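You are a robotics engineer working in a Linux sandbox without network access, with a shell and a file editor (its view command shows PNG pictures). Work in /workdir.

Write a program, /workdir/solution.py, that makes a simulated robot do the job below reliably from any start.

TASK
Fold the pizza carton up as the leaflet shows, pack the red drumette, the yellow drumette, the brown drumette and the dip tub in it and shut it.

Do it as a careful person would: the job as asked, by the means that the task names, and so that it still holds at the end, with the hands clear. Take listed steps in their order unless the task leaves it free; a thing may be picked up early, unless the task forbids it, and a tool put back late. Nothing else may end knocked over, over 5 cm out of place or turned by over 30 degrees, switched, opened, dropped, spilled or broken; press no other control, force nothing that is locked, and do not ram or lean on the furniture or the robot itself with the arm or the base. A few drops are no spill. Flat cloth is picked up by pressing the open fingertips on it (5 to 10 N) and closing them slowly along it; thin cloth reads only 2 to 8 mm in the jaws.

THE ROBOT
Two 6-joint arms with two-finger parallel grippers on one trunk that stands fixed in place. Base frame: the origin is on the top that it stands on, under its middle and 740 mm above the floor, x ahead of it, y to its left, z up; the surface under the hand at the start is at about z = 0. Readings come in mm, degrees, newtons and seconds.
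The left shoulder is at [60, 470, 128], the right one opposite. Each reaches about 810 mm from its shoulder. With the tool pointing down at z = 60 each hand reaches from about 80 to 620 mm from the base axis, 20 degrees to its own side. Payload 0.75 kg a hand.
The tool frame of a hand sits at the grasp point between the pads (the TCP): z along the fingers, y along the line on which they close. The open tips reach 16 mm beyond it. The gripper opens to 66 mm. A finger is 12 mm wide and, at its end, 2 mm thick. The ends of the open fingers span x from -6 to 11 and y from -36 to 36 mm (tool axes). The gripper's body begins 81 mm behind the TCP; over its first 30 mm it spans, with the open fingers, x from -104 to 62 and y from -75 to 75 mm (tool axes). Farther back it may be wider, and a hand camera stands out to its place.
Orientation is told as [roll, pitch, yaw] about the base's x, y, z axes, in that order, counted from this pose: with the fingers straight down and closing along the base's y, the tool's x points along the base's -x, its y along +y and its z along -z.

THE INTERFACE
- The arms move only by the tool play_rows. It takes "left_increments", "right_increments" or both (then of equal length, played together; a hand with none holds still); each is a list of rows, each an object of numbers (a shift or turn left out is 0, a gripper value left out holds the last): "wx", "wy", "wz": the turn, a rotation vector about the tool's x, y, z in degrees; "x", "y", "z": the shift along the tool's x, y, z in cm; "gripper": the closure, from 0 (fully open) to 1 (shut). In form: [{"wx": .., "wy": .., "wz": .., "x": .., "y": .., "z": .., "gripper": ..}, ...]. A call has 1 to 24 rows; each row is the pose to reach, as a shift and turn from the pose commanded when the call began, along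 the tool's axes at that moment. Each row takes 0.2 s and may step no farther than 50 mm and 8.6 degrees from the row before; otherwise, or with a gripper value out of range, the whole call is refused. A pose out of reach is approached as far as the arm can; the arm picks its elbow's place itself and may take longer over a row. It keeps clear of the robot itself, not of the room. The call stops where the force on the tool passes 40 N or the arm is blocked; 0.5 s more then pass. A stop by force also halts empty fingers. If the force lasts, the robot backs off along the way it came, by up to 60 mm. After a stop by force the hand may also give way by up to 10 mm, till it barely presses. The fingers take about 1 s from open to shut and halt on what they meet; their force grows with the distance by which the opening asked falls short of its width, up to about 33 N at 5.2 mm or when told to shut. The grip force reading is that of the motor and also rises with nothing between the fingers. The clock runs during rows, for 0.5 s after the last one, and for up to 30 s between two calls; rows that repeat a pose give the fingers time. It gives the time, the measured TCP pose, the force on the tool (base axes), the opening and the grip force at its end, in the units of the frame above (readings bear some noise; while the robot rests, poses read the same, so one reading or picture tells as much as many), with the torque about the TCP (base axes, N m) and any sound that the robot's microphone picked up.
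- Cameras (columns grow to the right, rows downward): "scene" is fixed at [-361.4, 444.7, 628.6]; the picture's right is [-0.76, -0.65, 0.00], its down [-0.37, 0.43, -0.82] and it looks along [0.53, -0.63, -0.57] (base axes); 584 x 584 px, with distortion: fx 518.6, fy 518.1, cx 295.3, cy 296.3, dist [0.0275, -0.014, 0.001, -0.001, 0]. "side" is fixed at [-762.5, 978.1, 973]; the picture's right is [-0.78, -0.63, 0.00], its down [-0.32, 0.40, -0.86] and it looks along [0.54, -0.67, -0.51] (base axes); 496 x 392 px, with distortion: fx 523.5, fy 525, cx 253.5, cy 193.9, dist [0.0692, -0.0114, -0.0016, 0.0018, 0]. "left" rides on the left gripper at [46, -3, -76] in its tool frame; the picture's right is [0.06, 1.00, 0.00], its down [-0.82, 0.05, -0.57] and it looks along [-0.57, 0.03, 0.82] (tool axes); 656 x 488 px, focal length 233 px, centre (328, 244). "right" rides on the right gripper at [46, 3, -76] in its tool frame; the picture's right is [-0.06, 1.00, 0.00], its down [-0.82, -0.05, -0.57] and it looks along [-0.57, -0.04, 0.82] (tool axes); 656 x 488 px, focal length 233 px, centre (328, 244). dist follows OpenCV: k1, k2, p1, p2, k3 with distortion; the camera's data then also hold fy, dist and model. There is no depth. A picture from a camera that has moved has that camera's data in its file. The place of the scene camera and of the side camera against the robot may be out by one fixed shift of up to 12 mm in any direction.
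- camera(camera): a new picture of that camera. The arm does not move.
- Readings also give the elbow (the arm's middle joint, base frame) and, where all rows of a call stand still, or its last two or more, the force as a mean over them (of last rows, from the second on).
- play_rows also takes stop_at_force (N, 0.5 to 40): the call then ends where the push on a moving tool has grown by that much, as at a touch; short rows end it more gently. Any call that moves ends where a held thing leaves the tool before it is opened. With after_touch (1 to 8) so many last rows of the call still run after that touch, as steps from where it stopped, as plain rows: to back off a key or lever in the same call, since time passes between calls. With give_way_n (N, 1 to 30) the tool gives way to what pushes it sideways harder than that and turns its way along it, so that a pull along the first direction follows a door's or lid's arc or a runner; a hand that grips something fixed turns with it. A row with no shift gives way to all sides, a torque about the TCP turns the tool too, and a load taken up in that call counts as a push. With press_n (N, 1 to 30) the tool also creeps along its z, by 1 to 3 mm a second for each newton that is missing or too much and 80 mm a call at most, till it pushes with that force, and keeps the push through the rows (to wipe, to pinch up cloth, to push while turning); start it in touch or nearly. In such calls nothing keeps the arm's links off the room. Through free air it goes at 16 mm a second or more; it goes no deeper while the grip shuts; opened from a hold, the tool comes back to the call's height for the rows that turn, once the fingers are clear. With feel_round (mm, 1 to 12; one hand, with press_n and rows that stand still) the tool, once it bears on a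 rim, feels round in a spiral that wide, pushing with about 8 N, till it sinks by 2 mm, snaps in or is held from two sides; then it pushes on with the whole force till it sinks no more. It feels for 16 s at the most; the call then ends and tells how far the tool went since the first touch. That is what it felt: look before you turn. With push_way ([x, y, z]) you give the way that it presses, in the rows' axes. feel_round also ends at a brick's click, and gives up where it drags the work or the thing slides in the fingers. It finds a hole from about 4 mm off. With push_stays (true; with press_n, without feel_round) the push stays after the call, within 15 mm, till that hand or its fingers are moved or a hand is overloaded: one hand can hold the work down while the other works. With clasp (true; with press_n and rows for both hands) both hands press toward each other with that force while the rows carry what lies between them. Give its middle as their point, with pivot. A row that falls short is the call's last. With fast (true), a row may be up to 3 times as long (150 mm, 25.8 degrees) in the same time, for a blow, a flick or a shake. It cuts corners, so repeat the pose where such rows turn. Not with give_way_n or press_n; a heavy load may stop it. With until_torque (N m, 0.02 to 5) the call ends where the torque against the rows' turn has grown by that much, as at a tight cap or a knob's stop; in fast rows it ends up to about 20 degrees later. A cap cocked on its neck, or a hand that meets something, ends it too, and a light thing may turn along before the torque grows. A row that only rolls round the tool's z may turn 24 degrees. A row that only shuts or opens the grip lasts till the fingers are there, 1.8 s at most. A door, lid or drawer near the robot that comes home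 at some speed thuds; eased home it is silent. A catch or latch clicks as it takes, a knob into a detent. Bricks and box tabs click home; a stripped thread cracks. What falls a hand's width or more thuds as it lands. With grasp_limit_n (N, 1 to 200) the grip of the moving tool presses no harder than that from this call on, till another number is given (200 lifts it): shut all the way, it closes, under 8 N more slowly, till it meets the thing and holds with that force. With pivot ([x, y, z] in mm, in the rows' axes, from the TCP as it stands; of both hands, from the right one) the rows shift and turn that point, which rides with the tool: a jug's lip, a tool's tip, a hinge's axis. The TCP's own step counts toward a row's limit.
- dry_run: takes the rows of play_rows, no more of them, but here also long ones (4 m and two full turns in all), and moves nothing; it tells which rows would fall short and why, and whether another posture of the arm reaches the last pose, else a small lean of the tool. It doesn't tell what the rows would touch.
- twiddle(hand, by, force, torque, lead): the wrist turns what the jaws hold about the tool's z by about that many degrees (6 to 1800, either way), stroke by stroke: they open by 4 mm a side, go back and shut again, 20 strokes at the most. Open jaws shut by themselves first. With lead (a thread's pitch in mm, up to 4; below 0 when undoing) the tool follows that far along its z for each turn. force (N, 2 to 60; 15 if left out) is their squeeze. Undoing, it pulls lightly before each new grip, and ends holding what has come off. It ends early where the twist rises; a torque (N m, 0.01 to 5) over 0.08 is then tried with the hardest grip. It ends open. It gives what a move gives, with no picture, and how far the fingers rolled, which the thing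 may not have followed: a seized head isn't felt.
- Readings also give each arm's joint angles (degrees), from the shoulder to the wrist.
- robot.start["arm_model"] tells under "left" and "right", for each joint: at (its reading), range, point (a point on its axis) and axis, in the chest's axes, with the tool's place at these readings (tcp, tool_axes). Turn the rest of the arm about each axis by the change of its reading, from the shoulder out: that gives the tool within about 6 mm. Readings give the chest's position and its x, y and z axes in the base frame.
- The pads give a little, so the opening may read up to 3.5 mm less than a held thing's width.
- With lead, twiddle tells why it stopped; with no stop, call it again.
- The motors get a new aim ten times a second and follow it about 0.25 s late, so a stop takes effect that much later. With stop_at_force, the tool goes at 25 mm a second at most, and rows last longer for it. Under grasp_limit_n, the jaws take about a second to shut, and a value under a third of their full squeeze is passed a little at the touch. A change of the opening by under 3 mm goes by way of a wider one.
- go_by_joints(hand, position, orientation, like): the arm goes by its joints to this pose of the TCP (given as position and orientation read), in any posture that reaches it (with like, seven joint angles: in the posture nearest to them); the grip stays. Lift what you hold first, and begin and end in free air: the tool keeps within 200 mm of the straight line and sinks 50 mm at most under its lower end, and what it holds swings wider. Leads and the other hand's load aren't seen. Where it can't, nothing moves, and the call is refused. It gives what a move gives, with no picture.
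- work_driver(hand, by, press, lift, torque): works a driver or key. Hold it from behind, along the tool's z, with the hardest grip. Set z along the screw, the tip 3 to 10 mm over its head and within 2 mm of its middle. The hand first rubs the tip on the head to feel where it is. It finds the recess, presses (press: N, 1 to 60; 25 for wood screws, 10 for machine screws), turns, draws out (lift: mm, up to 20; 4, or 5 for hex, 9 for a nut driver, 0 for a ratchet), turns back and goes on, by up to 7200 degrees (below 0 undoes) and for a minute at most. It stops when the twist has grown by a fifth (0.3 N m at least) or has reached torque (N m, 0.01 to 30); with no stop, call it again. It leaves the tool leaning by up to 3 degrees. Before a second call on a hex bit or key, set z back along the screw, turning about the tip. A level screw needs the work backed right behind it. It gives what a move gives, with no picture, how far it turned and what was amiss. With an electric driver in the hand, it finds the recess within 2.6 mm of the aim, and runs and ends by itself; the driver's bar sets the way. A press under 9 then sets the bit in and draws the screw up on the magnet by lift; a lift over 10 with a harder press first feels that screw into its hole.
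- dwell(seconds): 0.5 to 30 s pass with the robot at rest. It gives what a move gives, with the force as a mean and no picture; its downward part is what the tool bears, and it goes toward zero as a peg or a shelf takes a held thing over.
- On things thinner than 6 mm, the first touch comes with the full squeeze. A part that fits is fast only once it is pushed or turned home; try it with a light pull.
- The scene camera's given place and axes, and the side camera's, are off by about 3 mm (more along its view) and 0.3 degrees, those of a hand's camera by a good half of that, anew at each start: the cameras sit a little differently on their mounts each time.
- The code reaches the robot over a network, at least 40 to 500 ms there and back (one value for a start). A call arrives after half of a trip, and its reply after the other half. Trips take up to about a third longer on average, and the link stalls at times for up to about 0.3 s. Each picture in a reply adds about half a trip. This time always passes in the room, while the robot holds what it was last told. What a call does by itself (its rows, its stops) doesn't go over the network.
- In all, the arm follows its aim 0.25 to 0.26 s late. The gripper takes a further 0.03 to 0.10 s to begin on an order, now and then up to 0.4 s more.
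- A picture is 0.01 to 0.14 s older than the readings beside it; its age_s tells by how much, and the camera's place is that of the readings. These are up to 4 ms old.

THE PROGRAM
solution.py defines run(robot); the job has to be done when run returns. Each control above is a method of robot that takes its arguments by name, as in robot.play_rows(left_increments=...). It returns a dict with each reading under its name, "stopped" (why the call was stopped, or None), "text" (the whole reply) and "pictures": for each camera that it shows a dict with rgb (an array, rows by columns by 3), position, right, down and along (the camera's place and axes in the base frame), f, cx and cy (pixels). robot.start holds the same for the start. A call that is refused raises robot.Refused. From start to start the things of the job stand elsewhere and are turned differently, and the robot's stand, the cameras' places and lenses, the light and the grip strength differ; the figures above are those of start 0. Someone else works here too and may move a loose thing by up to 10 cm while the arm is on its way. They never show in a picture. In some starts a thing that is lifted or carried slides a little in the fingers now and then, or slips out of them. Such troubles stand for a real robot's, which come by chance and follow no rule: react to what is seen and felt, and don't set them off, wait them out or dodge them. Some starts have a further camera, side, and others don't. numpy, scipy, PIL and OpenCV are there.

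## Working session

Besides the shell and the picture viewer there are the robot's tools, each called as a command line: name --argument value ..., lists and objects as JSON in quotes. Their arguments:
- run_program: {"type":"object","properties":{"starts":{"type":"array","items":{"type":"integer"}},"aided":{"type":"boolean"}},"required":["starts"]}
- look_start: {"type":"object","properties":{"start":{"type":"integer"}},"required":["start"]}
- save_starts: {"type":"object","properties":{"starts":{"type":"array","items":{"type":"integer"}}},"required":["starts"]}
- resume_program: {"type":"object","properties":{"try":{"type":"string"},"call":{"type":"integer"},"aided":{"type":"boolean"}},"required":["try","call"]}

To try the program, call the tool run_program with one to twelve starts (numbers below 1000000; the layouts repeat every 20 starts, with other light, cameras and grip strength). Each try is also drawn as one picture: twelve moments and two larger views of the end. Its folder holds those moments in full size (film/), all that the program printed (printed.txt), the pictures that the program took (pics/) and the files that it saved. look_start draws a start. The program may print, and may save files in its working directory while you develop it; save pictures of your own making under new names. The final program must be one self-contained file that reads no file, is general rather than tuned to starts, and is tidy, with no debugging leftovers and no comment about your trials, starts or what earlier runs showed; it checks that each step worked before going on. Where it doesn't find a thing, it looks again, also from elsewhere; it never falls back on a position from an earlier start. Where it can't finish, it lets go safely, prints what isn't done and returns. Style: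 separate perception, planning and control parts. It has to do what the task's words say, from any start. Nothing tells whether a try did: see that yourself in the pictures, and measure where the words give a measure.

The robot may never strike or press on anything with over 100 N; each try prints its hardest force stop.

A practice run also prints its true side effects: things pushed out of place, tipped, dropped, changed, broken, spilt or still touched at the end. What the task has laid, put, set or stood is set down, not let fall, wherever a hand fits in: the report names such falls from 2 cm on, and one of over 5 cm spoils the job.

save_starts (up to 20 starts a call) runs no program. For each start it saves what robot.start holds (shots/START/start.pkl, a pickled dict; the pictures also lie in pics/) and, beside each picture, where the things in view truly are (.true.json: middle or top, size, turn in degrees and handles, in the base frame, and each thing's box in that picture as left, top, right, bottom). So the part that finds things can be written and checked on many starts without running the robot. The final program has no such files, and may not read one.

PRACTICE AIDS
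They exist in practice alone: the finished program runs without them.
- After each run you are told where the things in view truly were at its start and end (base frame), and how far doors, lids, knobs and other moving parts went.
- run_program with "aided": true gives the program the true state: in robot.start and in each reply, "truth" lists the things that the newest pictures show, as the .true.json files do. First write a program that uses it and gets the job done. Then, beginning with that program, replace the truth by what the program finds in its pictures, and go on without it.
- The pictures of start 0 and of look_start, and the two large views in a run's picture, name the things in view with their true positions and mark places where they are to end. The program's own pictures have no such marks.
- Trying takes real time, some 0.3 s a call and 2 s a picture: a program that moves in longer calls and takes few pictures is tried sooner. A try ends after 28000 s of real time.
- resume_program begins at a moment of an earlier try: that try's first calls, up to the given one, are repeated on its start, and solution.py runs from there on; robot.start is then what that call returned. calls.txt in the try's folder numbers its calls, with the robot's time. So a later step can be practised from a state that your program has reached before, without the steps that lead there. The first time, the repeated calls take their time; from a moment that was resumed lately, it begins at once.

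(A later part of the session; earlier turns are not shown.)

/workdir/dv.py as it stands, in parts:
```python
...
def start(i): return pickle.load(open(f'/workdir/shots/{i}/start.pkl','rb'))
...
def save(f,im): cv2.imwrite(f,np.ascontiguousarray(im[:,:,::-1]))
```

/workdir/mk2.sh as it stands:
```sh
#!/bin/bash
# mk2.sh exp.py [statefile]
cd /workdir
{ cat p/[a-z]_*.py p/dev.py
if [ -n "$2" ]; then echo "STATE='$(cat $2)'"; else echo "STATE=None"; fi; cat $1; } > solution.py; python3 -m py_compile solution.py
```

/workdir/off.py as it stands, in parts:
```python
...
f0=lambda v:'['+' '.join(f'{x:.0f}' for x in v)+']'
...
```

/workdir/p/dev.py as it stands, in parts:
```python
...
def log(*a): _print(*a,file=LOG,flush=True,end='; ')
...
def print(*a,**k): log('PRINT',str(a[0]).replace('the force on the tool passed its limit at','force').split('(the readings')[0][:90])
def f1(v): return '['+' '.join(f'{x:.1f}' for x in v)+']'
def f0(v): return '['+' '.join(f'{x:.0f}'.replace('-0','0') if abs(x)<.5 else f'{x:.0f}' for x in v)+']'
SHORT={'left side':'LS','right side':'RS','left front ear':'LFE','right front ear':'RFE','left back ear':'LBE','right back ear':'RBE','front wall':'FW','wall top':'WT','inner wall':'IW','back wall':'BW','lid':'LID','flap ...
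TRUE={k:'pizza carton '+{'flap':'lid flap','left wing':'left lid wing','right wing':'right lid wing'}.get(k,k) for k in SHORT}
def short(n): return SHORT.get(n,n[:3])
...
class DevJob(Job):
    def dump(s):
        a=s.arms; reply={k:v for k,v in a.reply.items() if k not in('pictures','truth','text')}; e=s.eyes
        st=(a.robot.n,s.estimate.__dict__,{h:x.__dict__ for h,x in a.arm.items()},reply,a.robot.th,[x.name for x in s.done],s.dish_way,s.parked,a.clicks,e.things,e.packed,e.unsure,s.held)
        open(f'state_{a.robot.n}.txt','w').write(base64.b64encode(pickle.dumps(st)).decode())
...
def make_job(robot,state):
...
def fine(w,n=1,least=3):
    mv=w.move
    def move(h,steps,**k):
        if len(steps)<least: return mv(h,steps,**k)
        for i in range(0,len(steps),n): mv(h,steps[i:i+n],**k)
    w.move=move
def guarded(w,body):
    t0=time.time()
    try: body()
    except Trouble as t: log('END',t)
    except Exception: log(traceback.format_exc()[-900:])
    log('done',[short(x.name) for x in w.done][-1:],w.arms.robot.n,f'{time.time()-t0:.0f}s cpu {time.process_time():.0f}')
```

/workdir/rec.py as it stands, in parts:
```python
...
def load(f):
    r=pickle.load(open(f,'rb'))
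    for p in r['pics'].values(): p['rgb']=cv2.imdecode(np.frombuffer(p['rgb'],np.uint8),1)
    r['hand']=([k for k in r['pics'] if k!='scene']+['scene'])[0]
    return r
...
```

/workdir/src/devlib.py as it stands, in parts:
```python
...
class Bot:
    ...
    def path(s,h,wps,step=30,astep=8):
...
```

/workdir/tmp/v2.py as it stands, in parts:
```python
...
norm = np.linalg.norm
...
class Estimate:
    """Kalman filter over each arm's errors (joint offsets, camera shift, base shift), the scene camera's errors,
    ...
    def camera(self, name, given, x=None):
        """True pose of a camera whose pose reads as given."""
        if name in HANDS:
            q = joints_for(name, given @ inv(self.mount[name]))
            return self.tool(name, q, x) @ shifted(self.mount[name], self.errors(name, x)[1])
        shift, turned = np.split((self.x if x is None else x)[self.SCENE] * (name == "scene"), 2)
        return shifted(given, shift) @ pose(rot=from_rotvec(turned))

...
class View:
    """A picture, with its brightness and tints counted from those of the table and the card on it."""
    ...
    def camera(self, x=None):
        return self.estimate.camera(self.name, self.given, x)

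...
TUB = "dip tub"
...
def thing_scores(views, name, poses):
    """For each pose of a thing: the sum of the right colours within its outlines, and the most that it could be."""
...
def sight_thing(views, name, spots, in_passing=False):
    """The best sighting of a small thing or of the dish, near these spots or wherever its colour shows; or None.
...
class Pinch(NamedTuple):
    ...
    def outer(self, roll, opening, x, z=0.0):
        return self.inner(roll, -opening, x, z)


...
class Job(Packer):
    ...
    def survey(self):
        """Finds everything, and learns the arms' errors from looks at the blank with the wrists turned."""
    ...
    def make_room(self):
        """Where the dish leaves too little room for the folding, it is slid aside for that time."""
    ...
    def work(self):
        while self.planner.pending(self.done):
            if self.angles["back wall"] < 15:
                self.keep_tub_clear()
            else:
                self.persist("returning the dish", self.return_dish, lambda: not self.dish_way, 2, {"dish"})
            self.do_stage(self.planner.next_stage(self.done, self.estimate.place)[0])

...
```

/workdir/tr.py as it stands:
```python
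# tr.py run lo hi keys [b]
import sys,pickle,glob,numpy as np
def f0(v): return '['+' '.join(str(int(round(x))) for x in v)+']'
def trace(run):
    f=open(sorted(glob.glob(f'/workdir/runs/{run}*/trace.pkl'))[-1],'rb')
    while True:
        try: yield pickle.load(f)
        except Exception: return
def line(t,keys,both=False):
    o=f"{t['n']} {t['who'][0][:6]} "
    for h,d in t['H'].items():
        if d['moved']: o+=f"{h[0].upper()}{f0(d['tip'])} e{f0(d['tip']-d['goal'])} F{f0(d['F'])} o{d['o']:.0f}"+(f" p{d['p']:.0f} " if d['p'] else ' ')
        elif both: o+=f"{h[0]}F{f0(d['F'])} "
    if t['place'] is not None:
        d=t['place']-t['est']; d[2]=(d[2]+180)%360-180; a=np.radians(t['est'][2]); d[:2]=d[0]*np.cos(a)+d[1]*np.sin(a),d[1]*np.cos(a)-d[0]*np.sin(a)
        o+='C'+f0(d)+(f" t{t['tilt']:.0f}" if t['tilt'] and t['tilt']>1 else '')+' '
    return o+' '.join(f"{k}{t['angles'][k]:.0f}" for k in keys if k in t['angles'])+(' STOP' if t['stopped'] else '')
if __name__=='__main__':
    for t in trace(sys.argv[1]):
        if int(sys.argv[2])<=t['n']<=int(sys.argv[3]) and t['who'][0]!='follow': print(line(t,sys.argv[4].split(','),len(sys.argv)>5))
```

View /workdir/tmp/a.png

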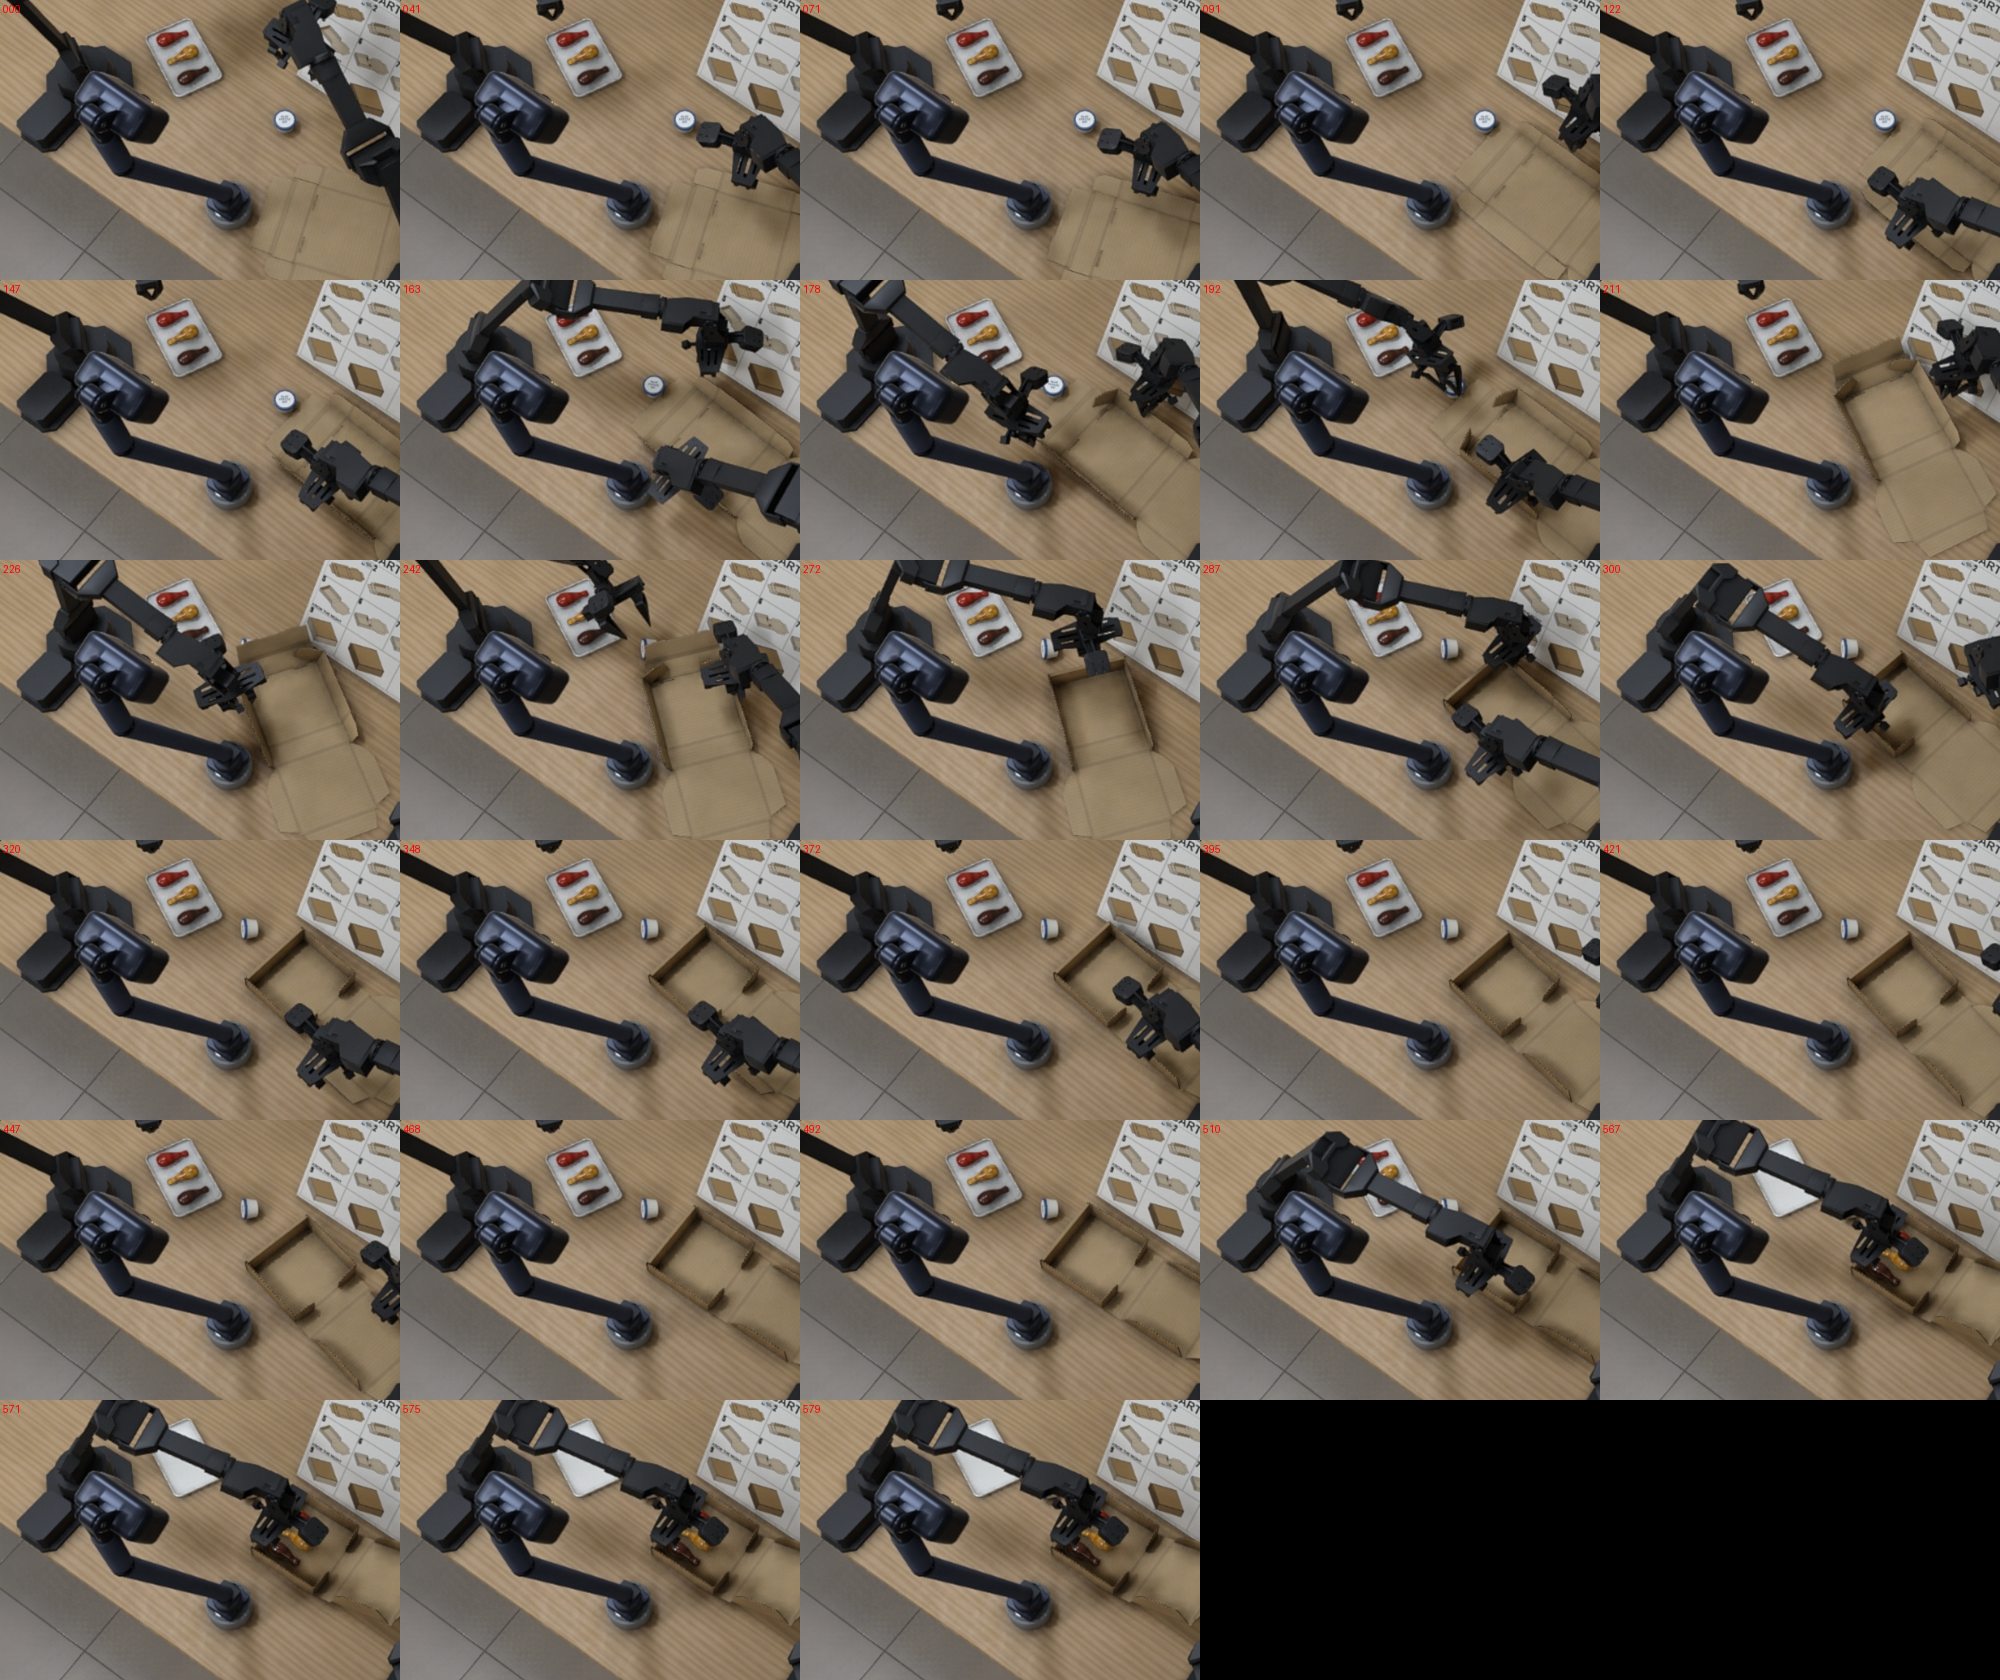

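View /workdir/tmp/b.png

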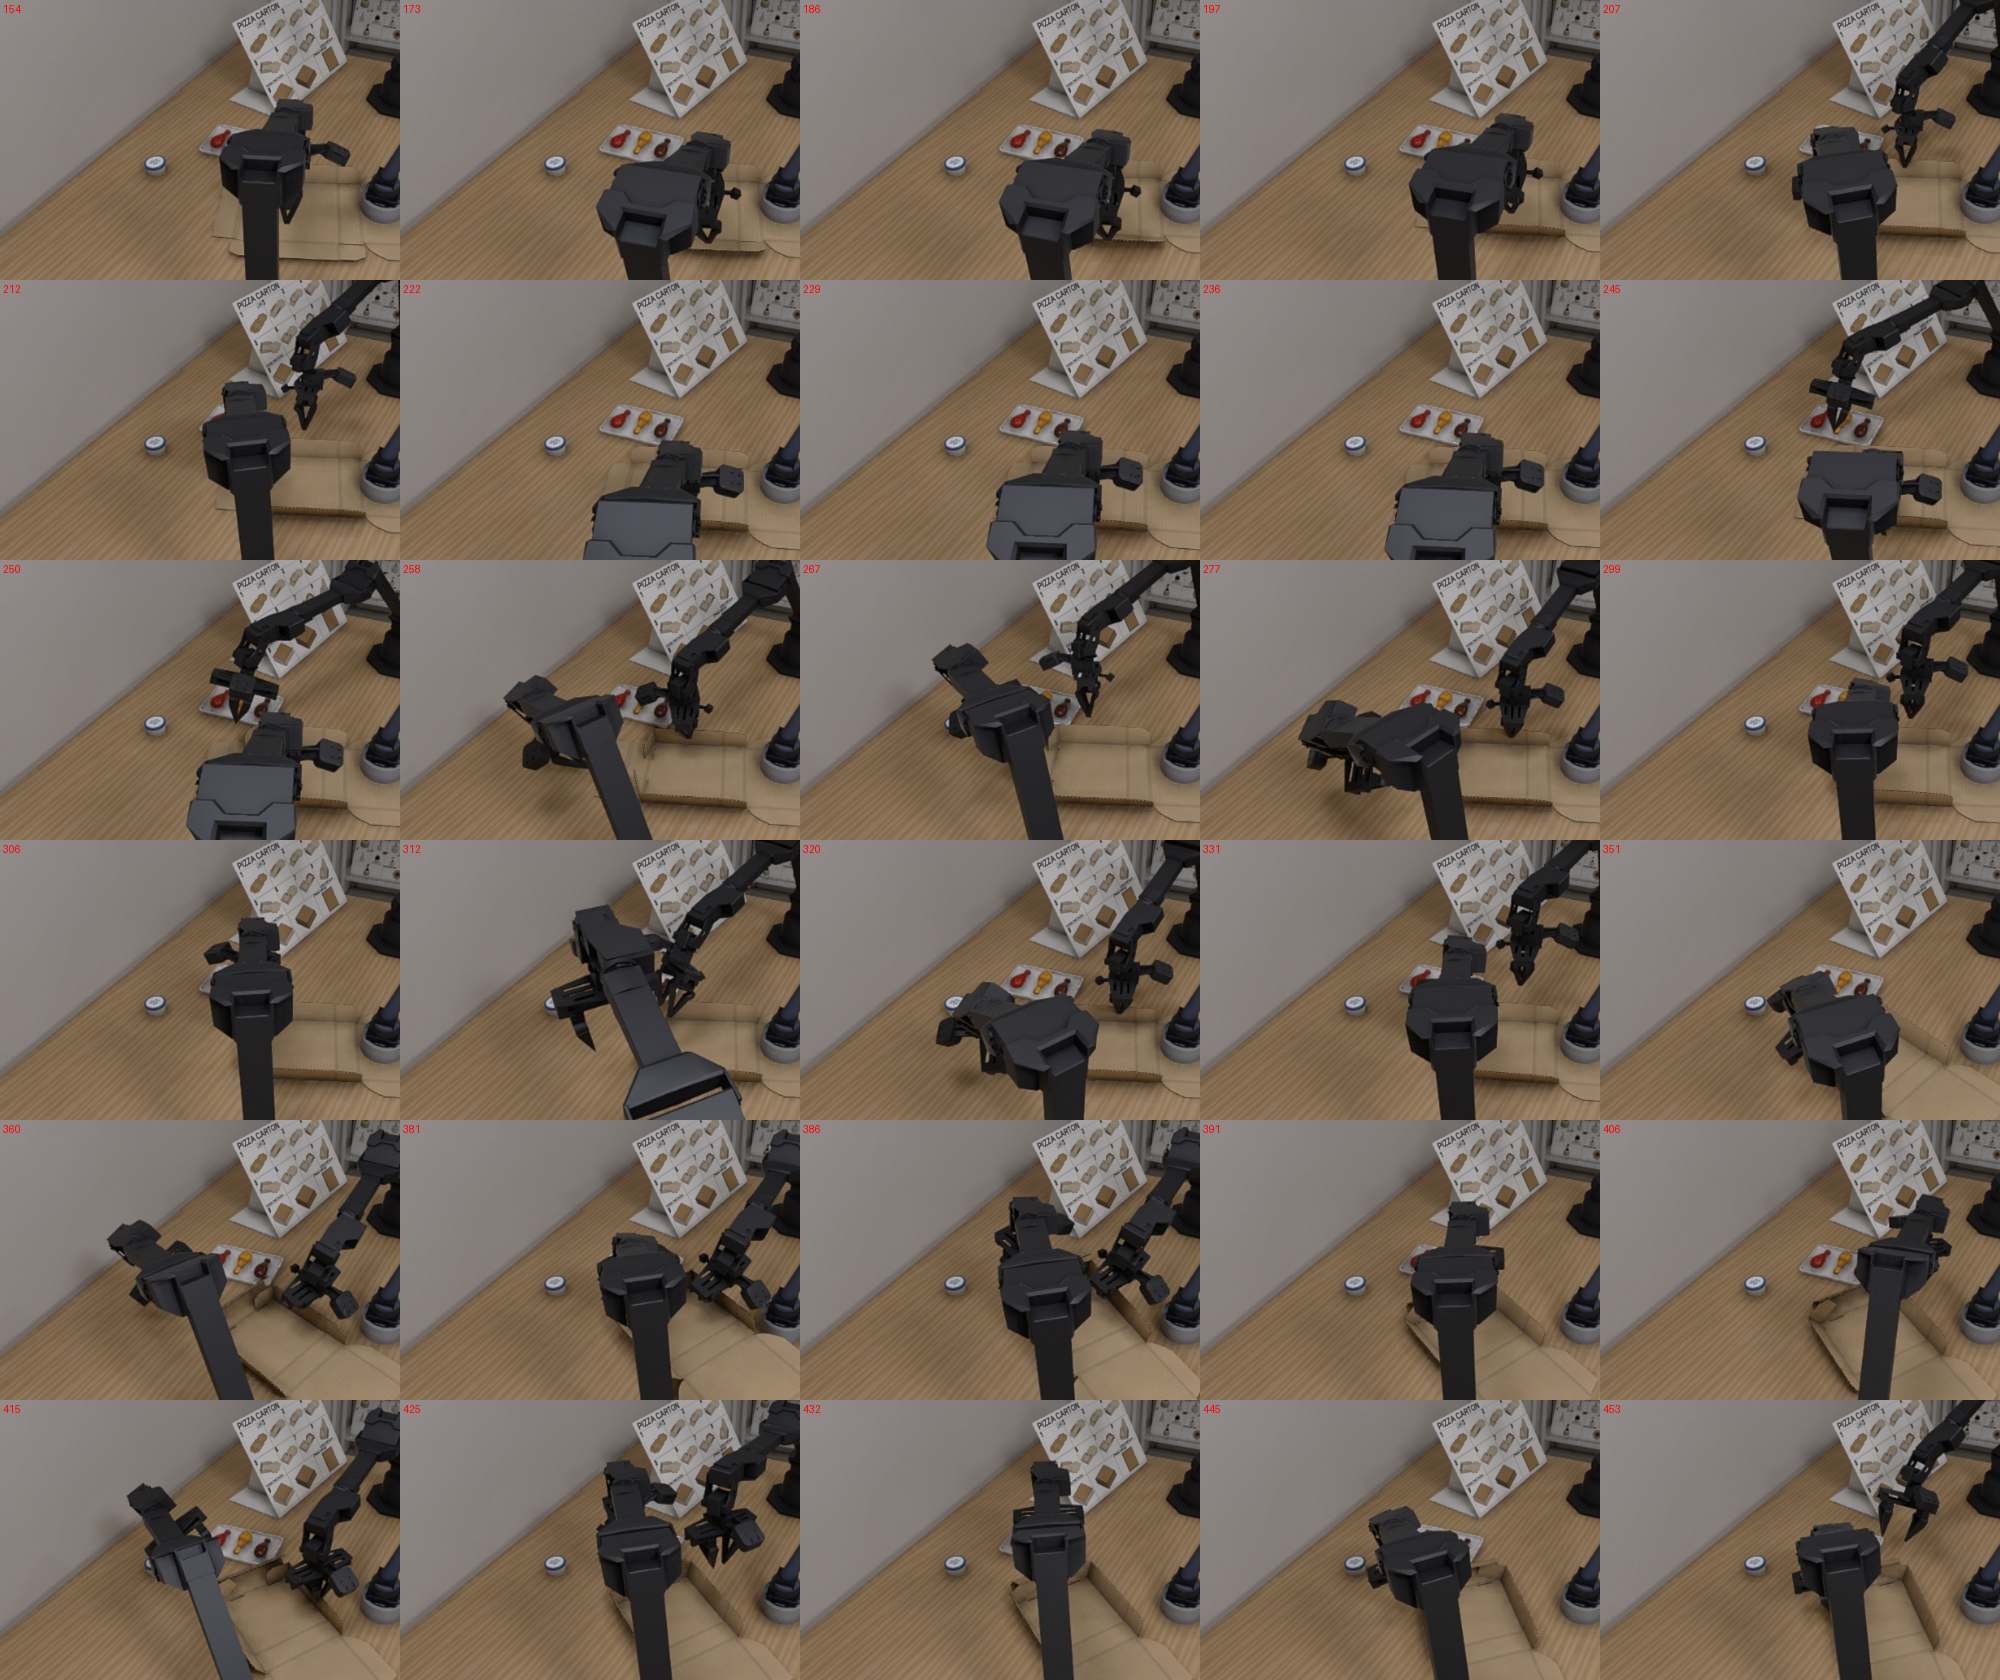

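```bash
cd /workdir && cat p/c_t_view.py; cat off.py | head -30; P=runs/106_start229/pics; python3 - <<'E'
from PIL import Image, ImageDraw
P='runs/106_start229/pics/'
fs=[P+n+'.png' for n in '266_left 271_right 276_left 298_left 305_left 311_right 314_right 319_left 329_left 330_right 337_left 346_left 355_right 359_left 380_left'.split()]
box=(0,0,656,330); cols=3
w,h=box[2]-box[0],box[3]-box[1]; W=Image.new('RGB',(w*cols,h*((len(fs)+cols-1)//cols)))
for k,f in enumerate(fs):
    im=Image.open(f).convert('RGB').crop(box); ImageDraw.Draw(im).text((3,3),f.split('/')[-1],fill=(255,0,0)); W.paste(im,(w*(k%cols),h*(k//cols)))
W.save('tmp/b.png')
E
```

```text
# ======================================================================================
# Perception: pictures
# ======================================================================================

TABLE = np.array([[-40, -580], [700, 780]])


class View:
    """A picture, with its brightness and tints counted from those of the table and the card on it."""

    def __init__(self, name, picture, estimate):
        self.name, self.picture, self.estimate, self.given = name, picture, estimate, read_camera(picture)
        red, green, blue = np.moveaxis(np.log(cv2.GaussianBlur(picture["rgb"].astype(np.float32), (0, 0), 0.6) + 3), 2, 0)
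        tints = np.dstack([(red + green + blue) / 3, red - blue, red - green])
        spots = self.on_plane(np.dstack(np.indices(red.shape)[::-1]), 0.0)[..., :2]
        self.on_table = ((TABLE[0] < spots) & (spots < TABLE[1])).all(-1)
        wood = np.vstack([tints[self.on_table][::31], np.tile([4.7, 0.4, 0.18], (60, 1))])
        wood = wood[wood[:, 0] > np.percentile(wood[:, 0], 90) - 0.8]
        wood = wood[np.abs(wood[:, 1] - np.percentile(wood[:, 1], 75, method="nearest")) < 0.15]
        self.light, self.warmth, self.redness = np.moveaxis(tints - np.median(wood, 0).astype(np.float32), 2, 0)
        light, warmth = (cv2.GaussianBlur(layer, (0, 0), 1.0) for layer in (self.light, self.warmth))
        self.brown = warmth > -0.19 + 0.3 * np.clip(-light - 0.3, 0, 1.3)
        self.robot = cv2.morphologyEx((~self.brown & (light < -0.3)).astype(np.uint8), cv2.MORPH_OPEN, np.ones((4, 4))) > 0
        self.layers = np.dstack([self.light, self.redness - 0.15 * self.warmth, self.brown, ~self.robot]).astype(np.float32)
        self._colours = {}

    def colours(self, colour):
        if colour not in self._colours:
            self._colours[colour] = colour_map(self, colour).astype(np.float32)
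        return self._colours[colour]

    def camera(self, x=None):
        return self.estimate.camera(self.name, self.given, x)

    def pixels(self, points):
        """(column, row) of points in the camera's frame; far outside the picture for those that it can't see."""
        picture = self.picture
        x, y = np.moveaxis(points[..., :2] / np.maximum(points[..., 2:], 1e-3), -1, 0)
        k1, k2, p1, p2, k3 = picture.get("dist", np.zeros(5))
        r2 = np.minimum(x * x + y * y, 1.5)
        scale = 1 + r2 * (k1 + r2 * (k2 + r2 * k3))
        x, y = x * scale + 2 * p1 * x * y + p2 * (r2 + 2 * x * x), y * scale + 2 * p2 * x * y + p1 * (r2 + 2 * y * y)
        pixels = np.stack([picture["f"] * x + picture["cx"], picture.get("fy", picture["f"]) * y + picture["cy"]], -1) - 0.5
        return np.where(points[..., 2:] > 15, np.clip(pixels, -3000, 3000), -3000)

    def on_plane(self, pixels, height):
        """Where the rays through pixels come down to a height, the lens's distortion aside."""
        camera, picture = self.camera(), self.picture
        slopes = (pixels + 0.5 - [picture["cx"], picture["cy"]]) / picture["f"]
        rays = slopes @ camera[:3, :2].T + camera[:3, 2]
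        return camera[:3, 3] + rays * (camera[2, 3] - height) / np.maximum(-rays[..., 2:], 1e-3)

    def shows(self, pixels):
        return ((pixels > 2) & (pixels < np.array(self.light.shape[::-1]) - 3)).all(-1)


def sample(image, pixels):
    """An image's values at any array of pixels; 0 outside it."""
    count = pixels.size // 2
    rows = np.resize(pixels.astype(np.float32), (count // 4096 + 1, 4096, 2))
    values = cv2.remap(image, rows, None, cv2.INTER_LINEAR).reshape(-1, *image.shape[2:])
    return values[:count].reshape(*pixels.shape[:-1], *image.shape[2:])
import json,pickle,numpy as np,glob
def _load():
    src=''.join(open(f).read() for f in sorted(glob.glob('/workdir/p/[a-z]_*.py')))
    open('/workdir/tmp/parts.py','w').write(src)
    g={}; exec(compile(src,'/workdir/tmp/parts.py','exec'),g); return g
G=_load(); globals().update({k:v for k,v in G.items() if not k.startswith('__')})
f0=lambda v:'['+' '.join(f'{x:.0f}' for x in v)+']'
f1=lambda v:'['+' '.join(f'{x:.1f}' for x in v)+']'
```

View /workdir/tmp/b.png

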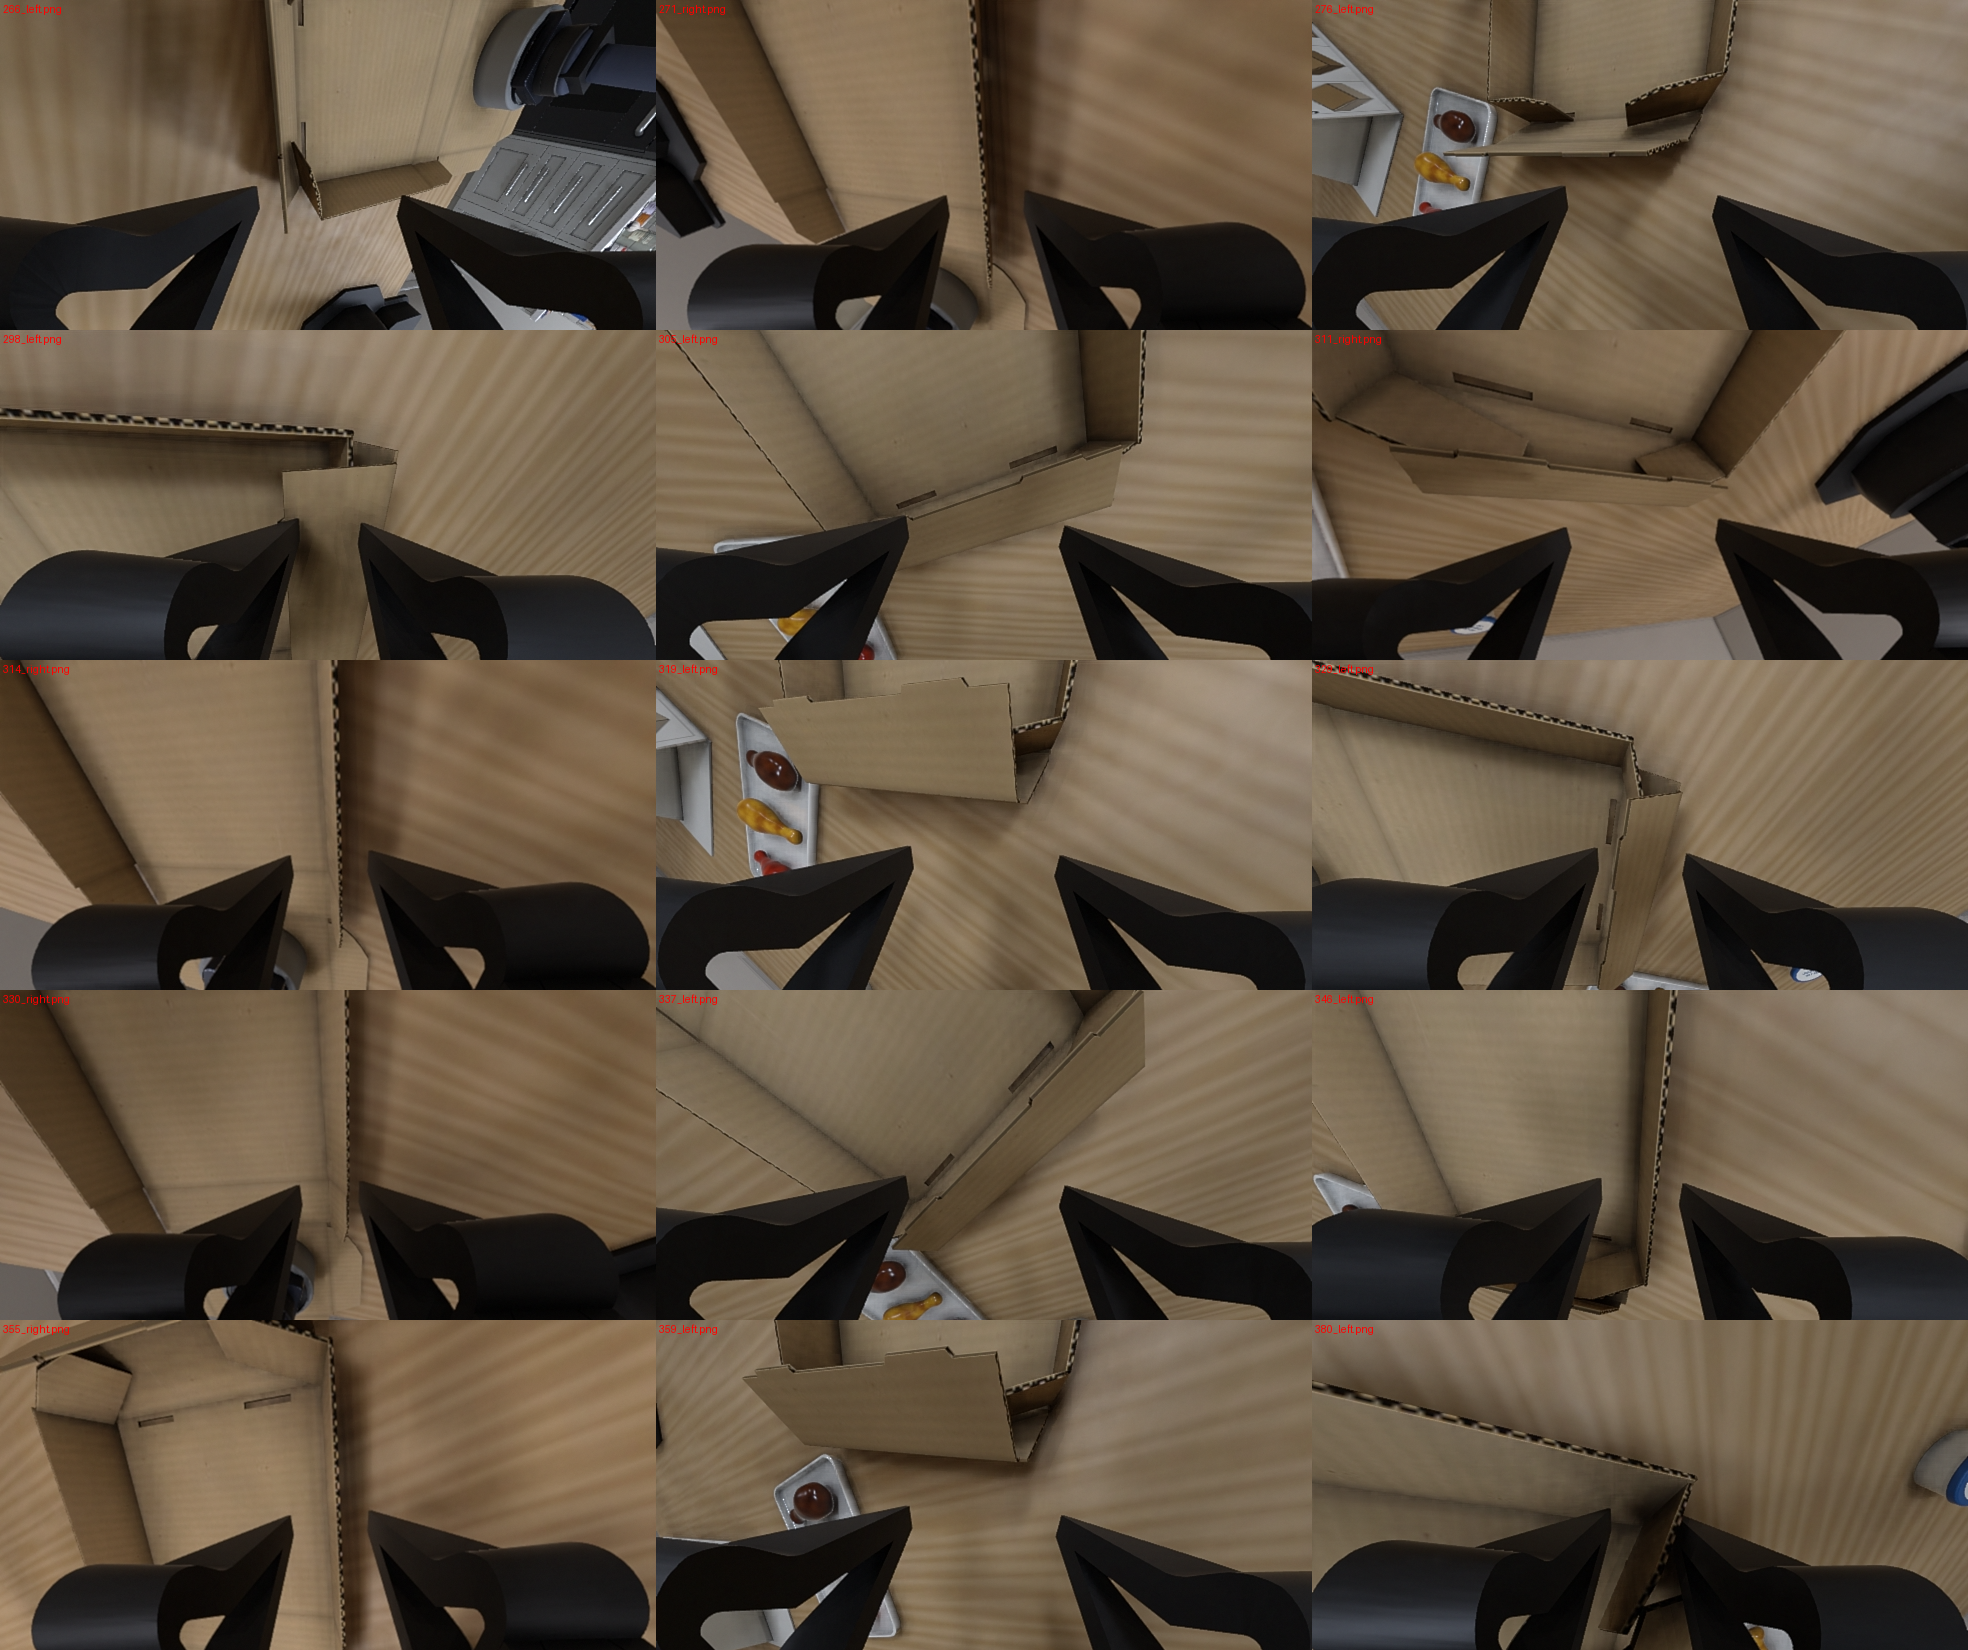

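```bash
cd /workdir && sed -n 244,300p runs/106_start229/calls.txt | awk '{printf "%s:%s:%s ", $1,$2,substr($4,1,3)}'; echo; cat > tmp/tub.py <<'E'
import sys; sys.path.insert(0,'/workdir')
from off import *
import dv
from PIL import Image
def pic(f):
    d=json.load(open(f[:-4]+'.json')); d={k:np.array(v) if isinstance(v,list) else v for k,v in d.items()}; d['rgb']=np.array(Image.open(f).convert('RGB')); return d
if __name__=='__main__':
  est=Estimate(dv.start(2))
  for f in sorted(glob.glob('/workdir/runs/106_start222/pics/*.png'))[:13]:
    n=f.split('_')[-1][:-4]
    v=View(n,pic(f),est); t=sight_thing([v],TUB,[])
    if t is None: print(f[-14:],None); continue
    s=thing_scores([v],TUB,t[None])[:,0]; full=2100*(v.picture['f']/norm(v.camera()[:3,3]-t[:3,3]))**2
    print(f[-14:],f0(t[:3,3]),round(t[2,2],1),'share %.2f area %.0f full %.0f'%(.5+.5*s[0]/s[1],s[1],full))
E
OMP_NUM_THREADS=1 python3 tmp/tub.py
```

```text
244:561.8:pla 245:563.6:pla 246:565.4:pla 247:571.4:pla 248:573.2:go_ 249:574.6:pla 250:576.5:pla 251:578.0:pla 252:579.7:pla 253:581.3:pla 254:582.9:pla 255:584.4:pla 256:586.0:pla 257:587.5:pla 258:589.1:pla 259:590.8:pla 260:592.7:pla 261:595.0:pla 262:597.2:pla 263:597.8:cam 264:598.5:cam 265:630.3:pla 266:634.9:pla 267:636.2:go_ 268:639.2:pla 269:639.7:cam 270:642.8:cam 271:675.6:pla 272:681.6:pla 273:684.0:pla 274:684.6:cam 275:688.1:cam 276:723.2:pla 277:723.7:cam 278:731.3:pla 279:733.1:pla 280:736.5:pla 281:737.0:cam 282:737.7:cam 283:746.0:pla 284:748.3:pla 285:754.2:pla 286:755.5:pla 287:757.7:pla 288:759.4:pla 289:761.8:pla 290:763.6:pla 291:764.1:cam 292:764.9:cam 293:765.7:cam 294:778.3:pla 295:781.4:pla 296:782.7:go_ 297:783.9:go_ 298:786.0:pla 299:786.4:cam 300:790.1:pla 
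s/000_left.png None
/000_right.png [233 24 0] 1.0 share 0.92 area 4339 full 1434
/000_scene.png [33 371 0] 1.0 share 0.85 area 245 full 341
s/000_side.png None
/006_right.png [246 24 0] 1.0 share 0.73 area 895 full 697
/009_right.png None
/011_right.png [245 36 0] 1.0 share 0.77 area 1114 full 718
s/016_left.png None
s/019_left.png None
s/021_left.png None
/024_scene.png [33 371 0] 1.0 share 0.86 area 239 full 341
/027_right.png [243 26 0] 1.0 share 0.80 area 1580 full 1256
/040_right.png [244 27 0] 1.0 share 0.79 area 1555 full 1210
```

```bash
cd /workdir && cat > tmp/head.py <<'E'
import sys; sys.path[:0]=['/workdir','/workdir/tmp']
from tub import *
A=np.zeros((3,3)); b=np.zeros(3); R=[]
for f,px in (('106_start222/pics/000_scene',(110,277)),('104_start206/pics/598_scene',(288,92))):
    d=pic(f'/workdir/runs/{f}.png'); r=d['along']+d['right']*(px[0]-d['cx'])/d['f']+d['down']*(px[1]-d['cy'])/d['f']; r/=norm(r)
    M=np.eye(3)-np.outer(r,r); A+=M; b+=M@d['position']; R.append((M,d))
p=np.linalg.solve(A,b); print(p,[(norm(M@(p-d['position'])),norm(p-d['position'])/d['f']) for M,d in R])
E
python3 tmp/head.py; cat > exp/roll.py <<'E'
def run(robot):
    w=make_job(robot,STATE)
    class Enough(Exception): pass
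    rf=w.roll_front; mv=w.move
    def roll(*a):
        fine(w,1,3); log('ROLL',w.arms.robot.n)
        try: rf(*a)
        except Trouble as t: log('T',str(t)[:80])
        raise Enough()
    w.roll_front=roll
    def body():
        if not STATE:
            w.survey(); w.dump(); w.make_room()
        try: w.work()
        except Enough: pass
    guarded(w,body)
E
./mk2.sh exp/roll.py
```

```text
[-1.41696001e+02  6.35924509e-01  7.07465380e+02] [(np.float64(3.1311953106963557), np.float64(1.2526747499494548)), (np.float64(3.1311953106963792), np.float64(1.611314031709844))]
```

run_program --starts '[229]' --aided true

```text
start 229: the program ran to its end; ended at 535 s after 232 calls; force stops 0; side effects: wing box inner is still touched; wing box left side is still touched; picture: runs/107_start229/film.png
truly, at the start (base frame, mm): pizza carton middle [29.0, -210.0, 2.0], turned 177.0 degrees; red drumette middle [466.0, -69.0, 18.0], turned -90.0 degrees; pizza carton inside top [29.0, -212.0, 3.0], turned 177.0 degrees; yellow drumette middle [404.0, -72.0, 19.0], turned 92.0 degrees; brown drumette middle [343.0, -77.0, 18.0], turned -82.0 degrees; dip tub middle [224.0, 33.0, 17.0], turned -101.0 degrees; leaflet middle [424.0, -451.0, 133.0], turned -100.0 degrees; pizza carton left back ear middle [138.0, -327.0, 2.0], turned to 0.0 degrees (shut 90.0, open 0.0); pizza carton left lid wing middle [121.0, -435.0, 2.0], turned to 0.0 degrees (shut 90.0, open 0.0); pizza carton left side middle [145.0, -217.0, 2.0], turned to 0.0 degrees (shut 90.0, open 0.0); oblong dish middle [405.0, -73.0, 6.0], turned -86.0 degrees
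truly, at the end (base frame, mm): pizza carton middle [198.0, 96.0, 2.0], turned 112.0 degrees; red drumette middle [466.0, -69.0, 18.0], turned -90.0 degrees; pizza carton inside top [196.0, 95.0, 3.0], turned 112.0 degrees; yellow drumette middle [404.0, -72.0, 19.0], turned 92.0 degrees; brown drumette middle [343.0, -77.0, 18.0], turned -82.0 degrees; dip tub middle [552.0, 100.0, 17.0], turned -132.0 degrees; pizza carton right front ear middle [235.0, 192.0, 33.0], turned to 117.2 degrees (shut 90.0, open 0.0); pizza carton left side middle [232.0, 11.0, 26.0], turned to 91.2 degrees (shut 90.0, open 0.0); pizza carton left back ear middle [129.0, -29.0, 25.0], turned to -0.6 degrees (shut 90.0, open 0.0); pizza carton right side middle [161.0, 189.0, 24.0], turned to 70.6 degrees (shut 90.0, open 0.0); pizza carton inner wall middle [252.0, 117.0, 62.0], turned to 11.2 degrees (shut 90.0, open 0.0); pizza carton wall top middle [275.0, 127.0, 51.0], turned to 56.7 degrees (shut 90.0, open 0.0); pizza carton front wall middle [278.0, 128.0, 26.0], turned to 90.9 degrees (shut 90.0, open 0.0); pizza carton back wall middle [95.0, 55.0, 2.0], turned to 0.2 degrees (shut 90.0, open 0.0); pizza carton left front ear middle [295.0, 68.0, 25.0], turned to 97.3 degrees (shut 90.0, open 0.0); pizza carton right back ear middle [59.0, 148.0, 24.0], turned to -0.8 degrees (shut 90.0, open 0.0)
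truly, parts that move: pizza carton left back ear turns from 90 (shut) to 0 (open) degrees: 0 at the start, -0.7 to 0.1 on the way, -0.6 at the end; pizza carton left lid wing turns from 90 (shut) to 0 (open) degrees: 0 at the start, 0 to 0.9 on the way, 0.9 at the end; pizza carton left side turns from 90 (shut) to 0 (open) degrees: 0 at the start, 0 to 133.4 on the way, 91.2 at the end; pizza carton back wall turns from 90 (shut) to 0 (open) degrees: -0 at the start, -0.1 to 0.8 on the way, 0.2 at the end; pizza carton right side turns from 90 (shut) to 0 (open) degrees: -0 at the start, -0 to 131 on the way, 70.6 at the end; pizza carton right back ear turns from 90 (shut) to 0 (open) degrees: 0 at the start, -0.8 to 0.3 on the way, -0.8 at the end; pizza carton front wall turns from 90 (shut) to 0 (open) degrees: -0 at the start, -0 to 97.8 on the way, 90.9 at the end; pizza carton wall top turns from 90 (shut) to 0 (open) degrees: -0 at the start, -0 to 56.7 on the way, 56.7 at the end
```

```bash
cd /workdir; R=$(ls -d runs/107*229); cat $R/log.txt; echo; n=$(grep -o 'ROLL [0-9]*' $R/log.txt | cut -d' ' -f2); python3 tr.py 107_start229 $n $((n+45)) FW,WT,IW,LS,RS,LFE,RFE b
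```

```text
21 dip; 23 dip; 30 dip; r[1,20] 0.44; 46 LS11; 59 LS27; >[105 -145 177]; r[1,20]; 84 LS38; r[1,-20]; 96 LS71; >[210 110 115]; l[1,20]; 118 RS12; 132 RS28; l[1,-20]; 161 RS70; l[-90,0,52]LS; 174 RFE69; >[210 110 110]; l[0,20,90]LS 0.55; 196 LFE75; l[1,42,58]LS; 205 LS87; 214 FW49 WT22 LS65(71); l[-1,1]LS 0.45; ROLL 215; 226 LS91 LFE79(88); T the left hand can't reach; done ['FW'] 232 435s cpu 56; 
219 take_h lF[-2 -1 0] R[-112 46 74] e[2 1 0] F[4 -4 0] o34 C[3 0 -1] FW49 WT21 IW2 LS71 LFE76
220 take_h lF[-1 -1 1] R[-98 46 26] e[1 1 1] F[0 0 2] o34 C[3 0 -1] FW49 WT21 IW2 LS71 RS69 LFE76
221 take_h lF[-2 -1 1] R[-98 48 23] e[1 3 -1] F[-1 2 3] o2 C[1 0 -1] FW49 WT21 IW1 LS72 RS69 LFE76
222 take_h lF[-2 -1 0] R[-98 48 24] e[1 3 -1] F[-1 1 3] o2 C[1 0 -1] FW49 WT21 IW1 LS72 RS69 LFE76
223 _hold lF[-1 -1 0] R[-91 46 25] e[0 1 -1] F[-3 3 15] o2 p14 C[1 -1 -1] FW48 WT21 LS91 RS69 LFE88
227 _roll_ L[89 -169 103] e[-1 0 -1] F[3 4 -1] o64 rF[-4 3 14] C[2 0 -1] FW48 WT21 IW1 LS91 LFE88 RFE70
228 _roll_ L[89 -163 56] e[-2 0 2] F[0 -2 3] o64 rF[-3 2 14] C[2 0 -1] FW48 WT21 IW1 LS91 RS69 LFE88 RFE70
229 _roll_ L[89 -139 53] e[-2 0 -1] F[-3 -3 -2] o64 rF[-1 0 16] C[2 0 -1] FW48 WT21 IW1 LS91 RS69 LFE88 RFE70
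230 _roll_ L[91 -108 67] e[0 -1 -1] F[-4 -4 0] o64 rF[-1 1 16] C[2 0 -1] FW71 WT21 IW1 LS91 RS65 LFE89 RFE80
231 _roll_ L[89 -74 67] e[-2 -2 1] F[-5 -3 1] o64 rF[-1 2 17] C[2 0 -1] FW90 WT28 IW4 LS91 RS65 LFE90 RFE99
232 _roll_ L[89 -55 53] e[-1 -5 0] F[0 -5 5] o64 p4 rF[-2 1 16] C[2 1 0] FW91 WT57 IW11 LS91 RS70 LFE97 RFE117
```

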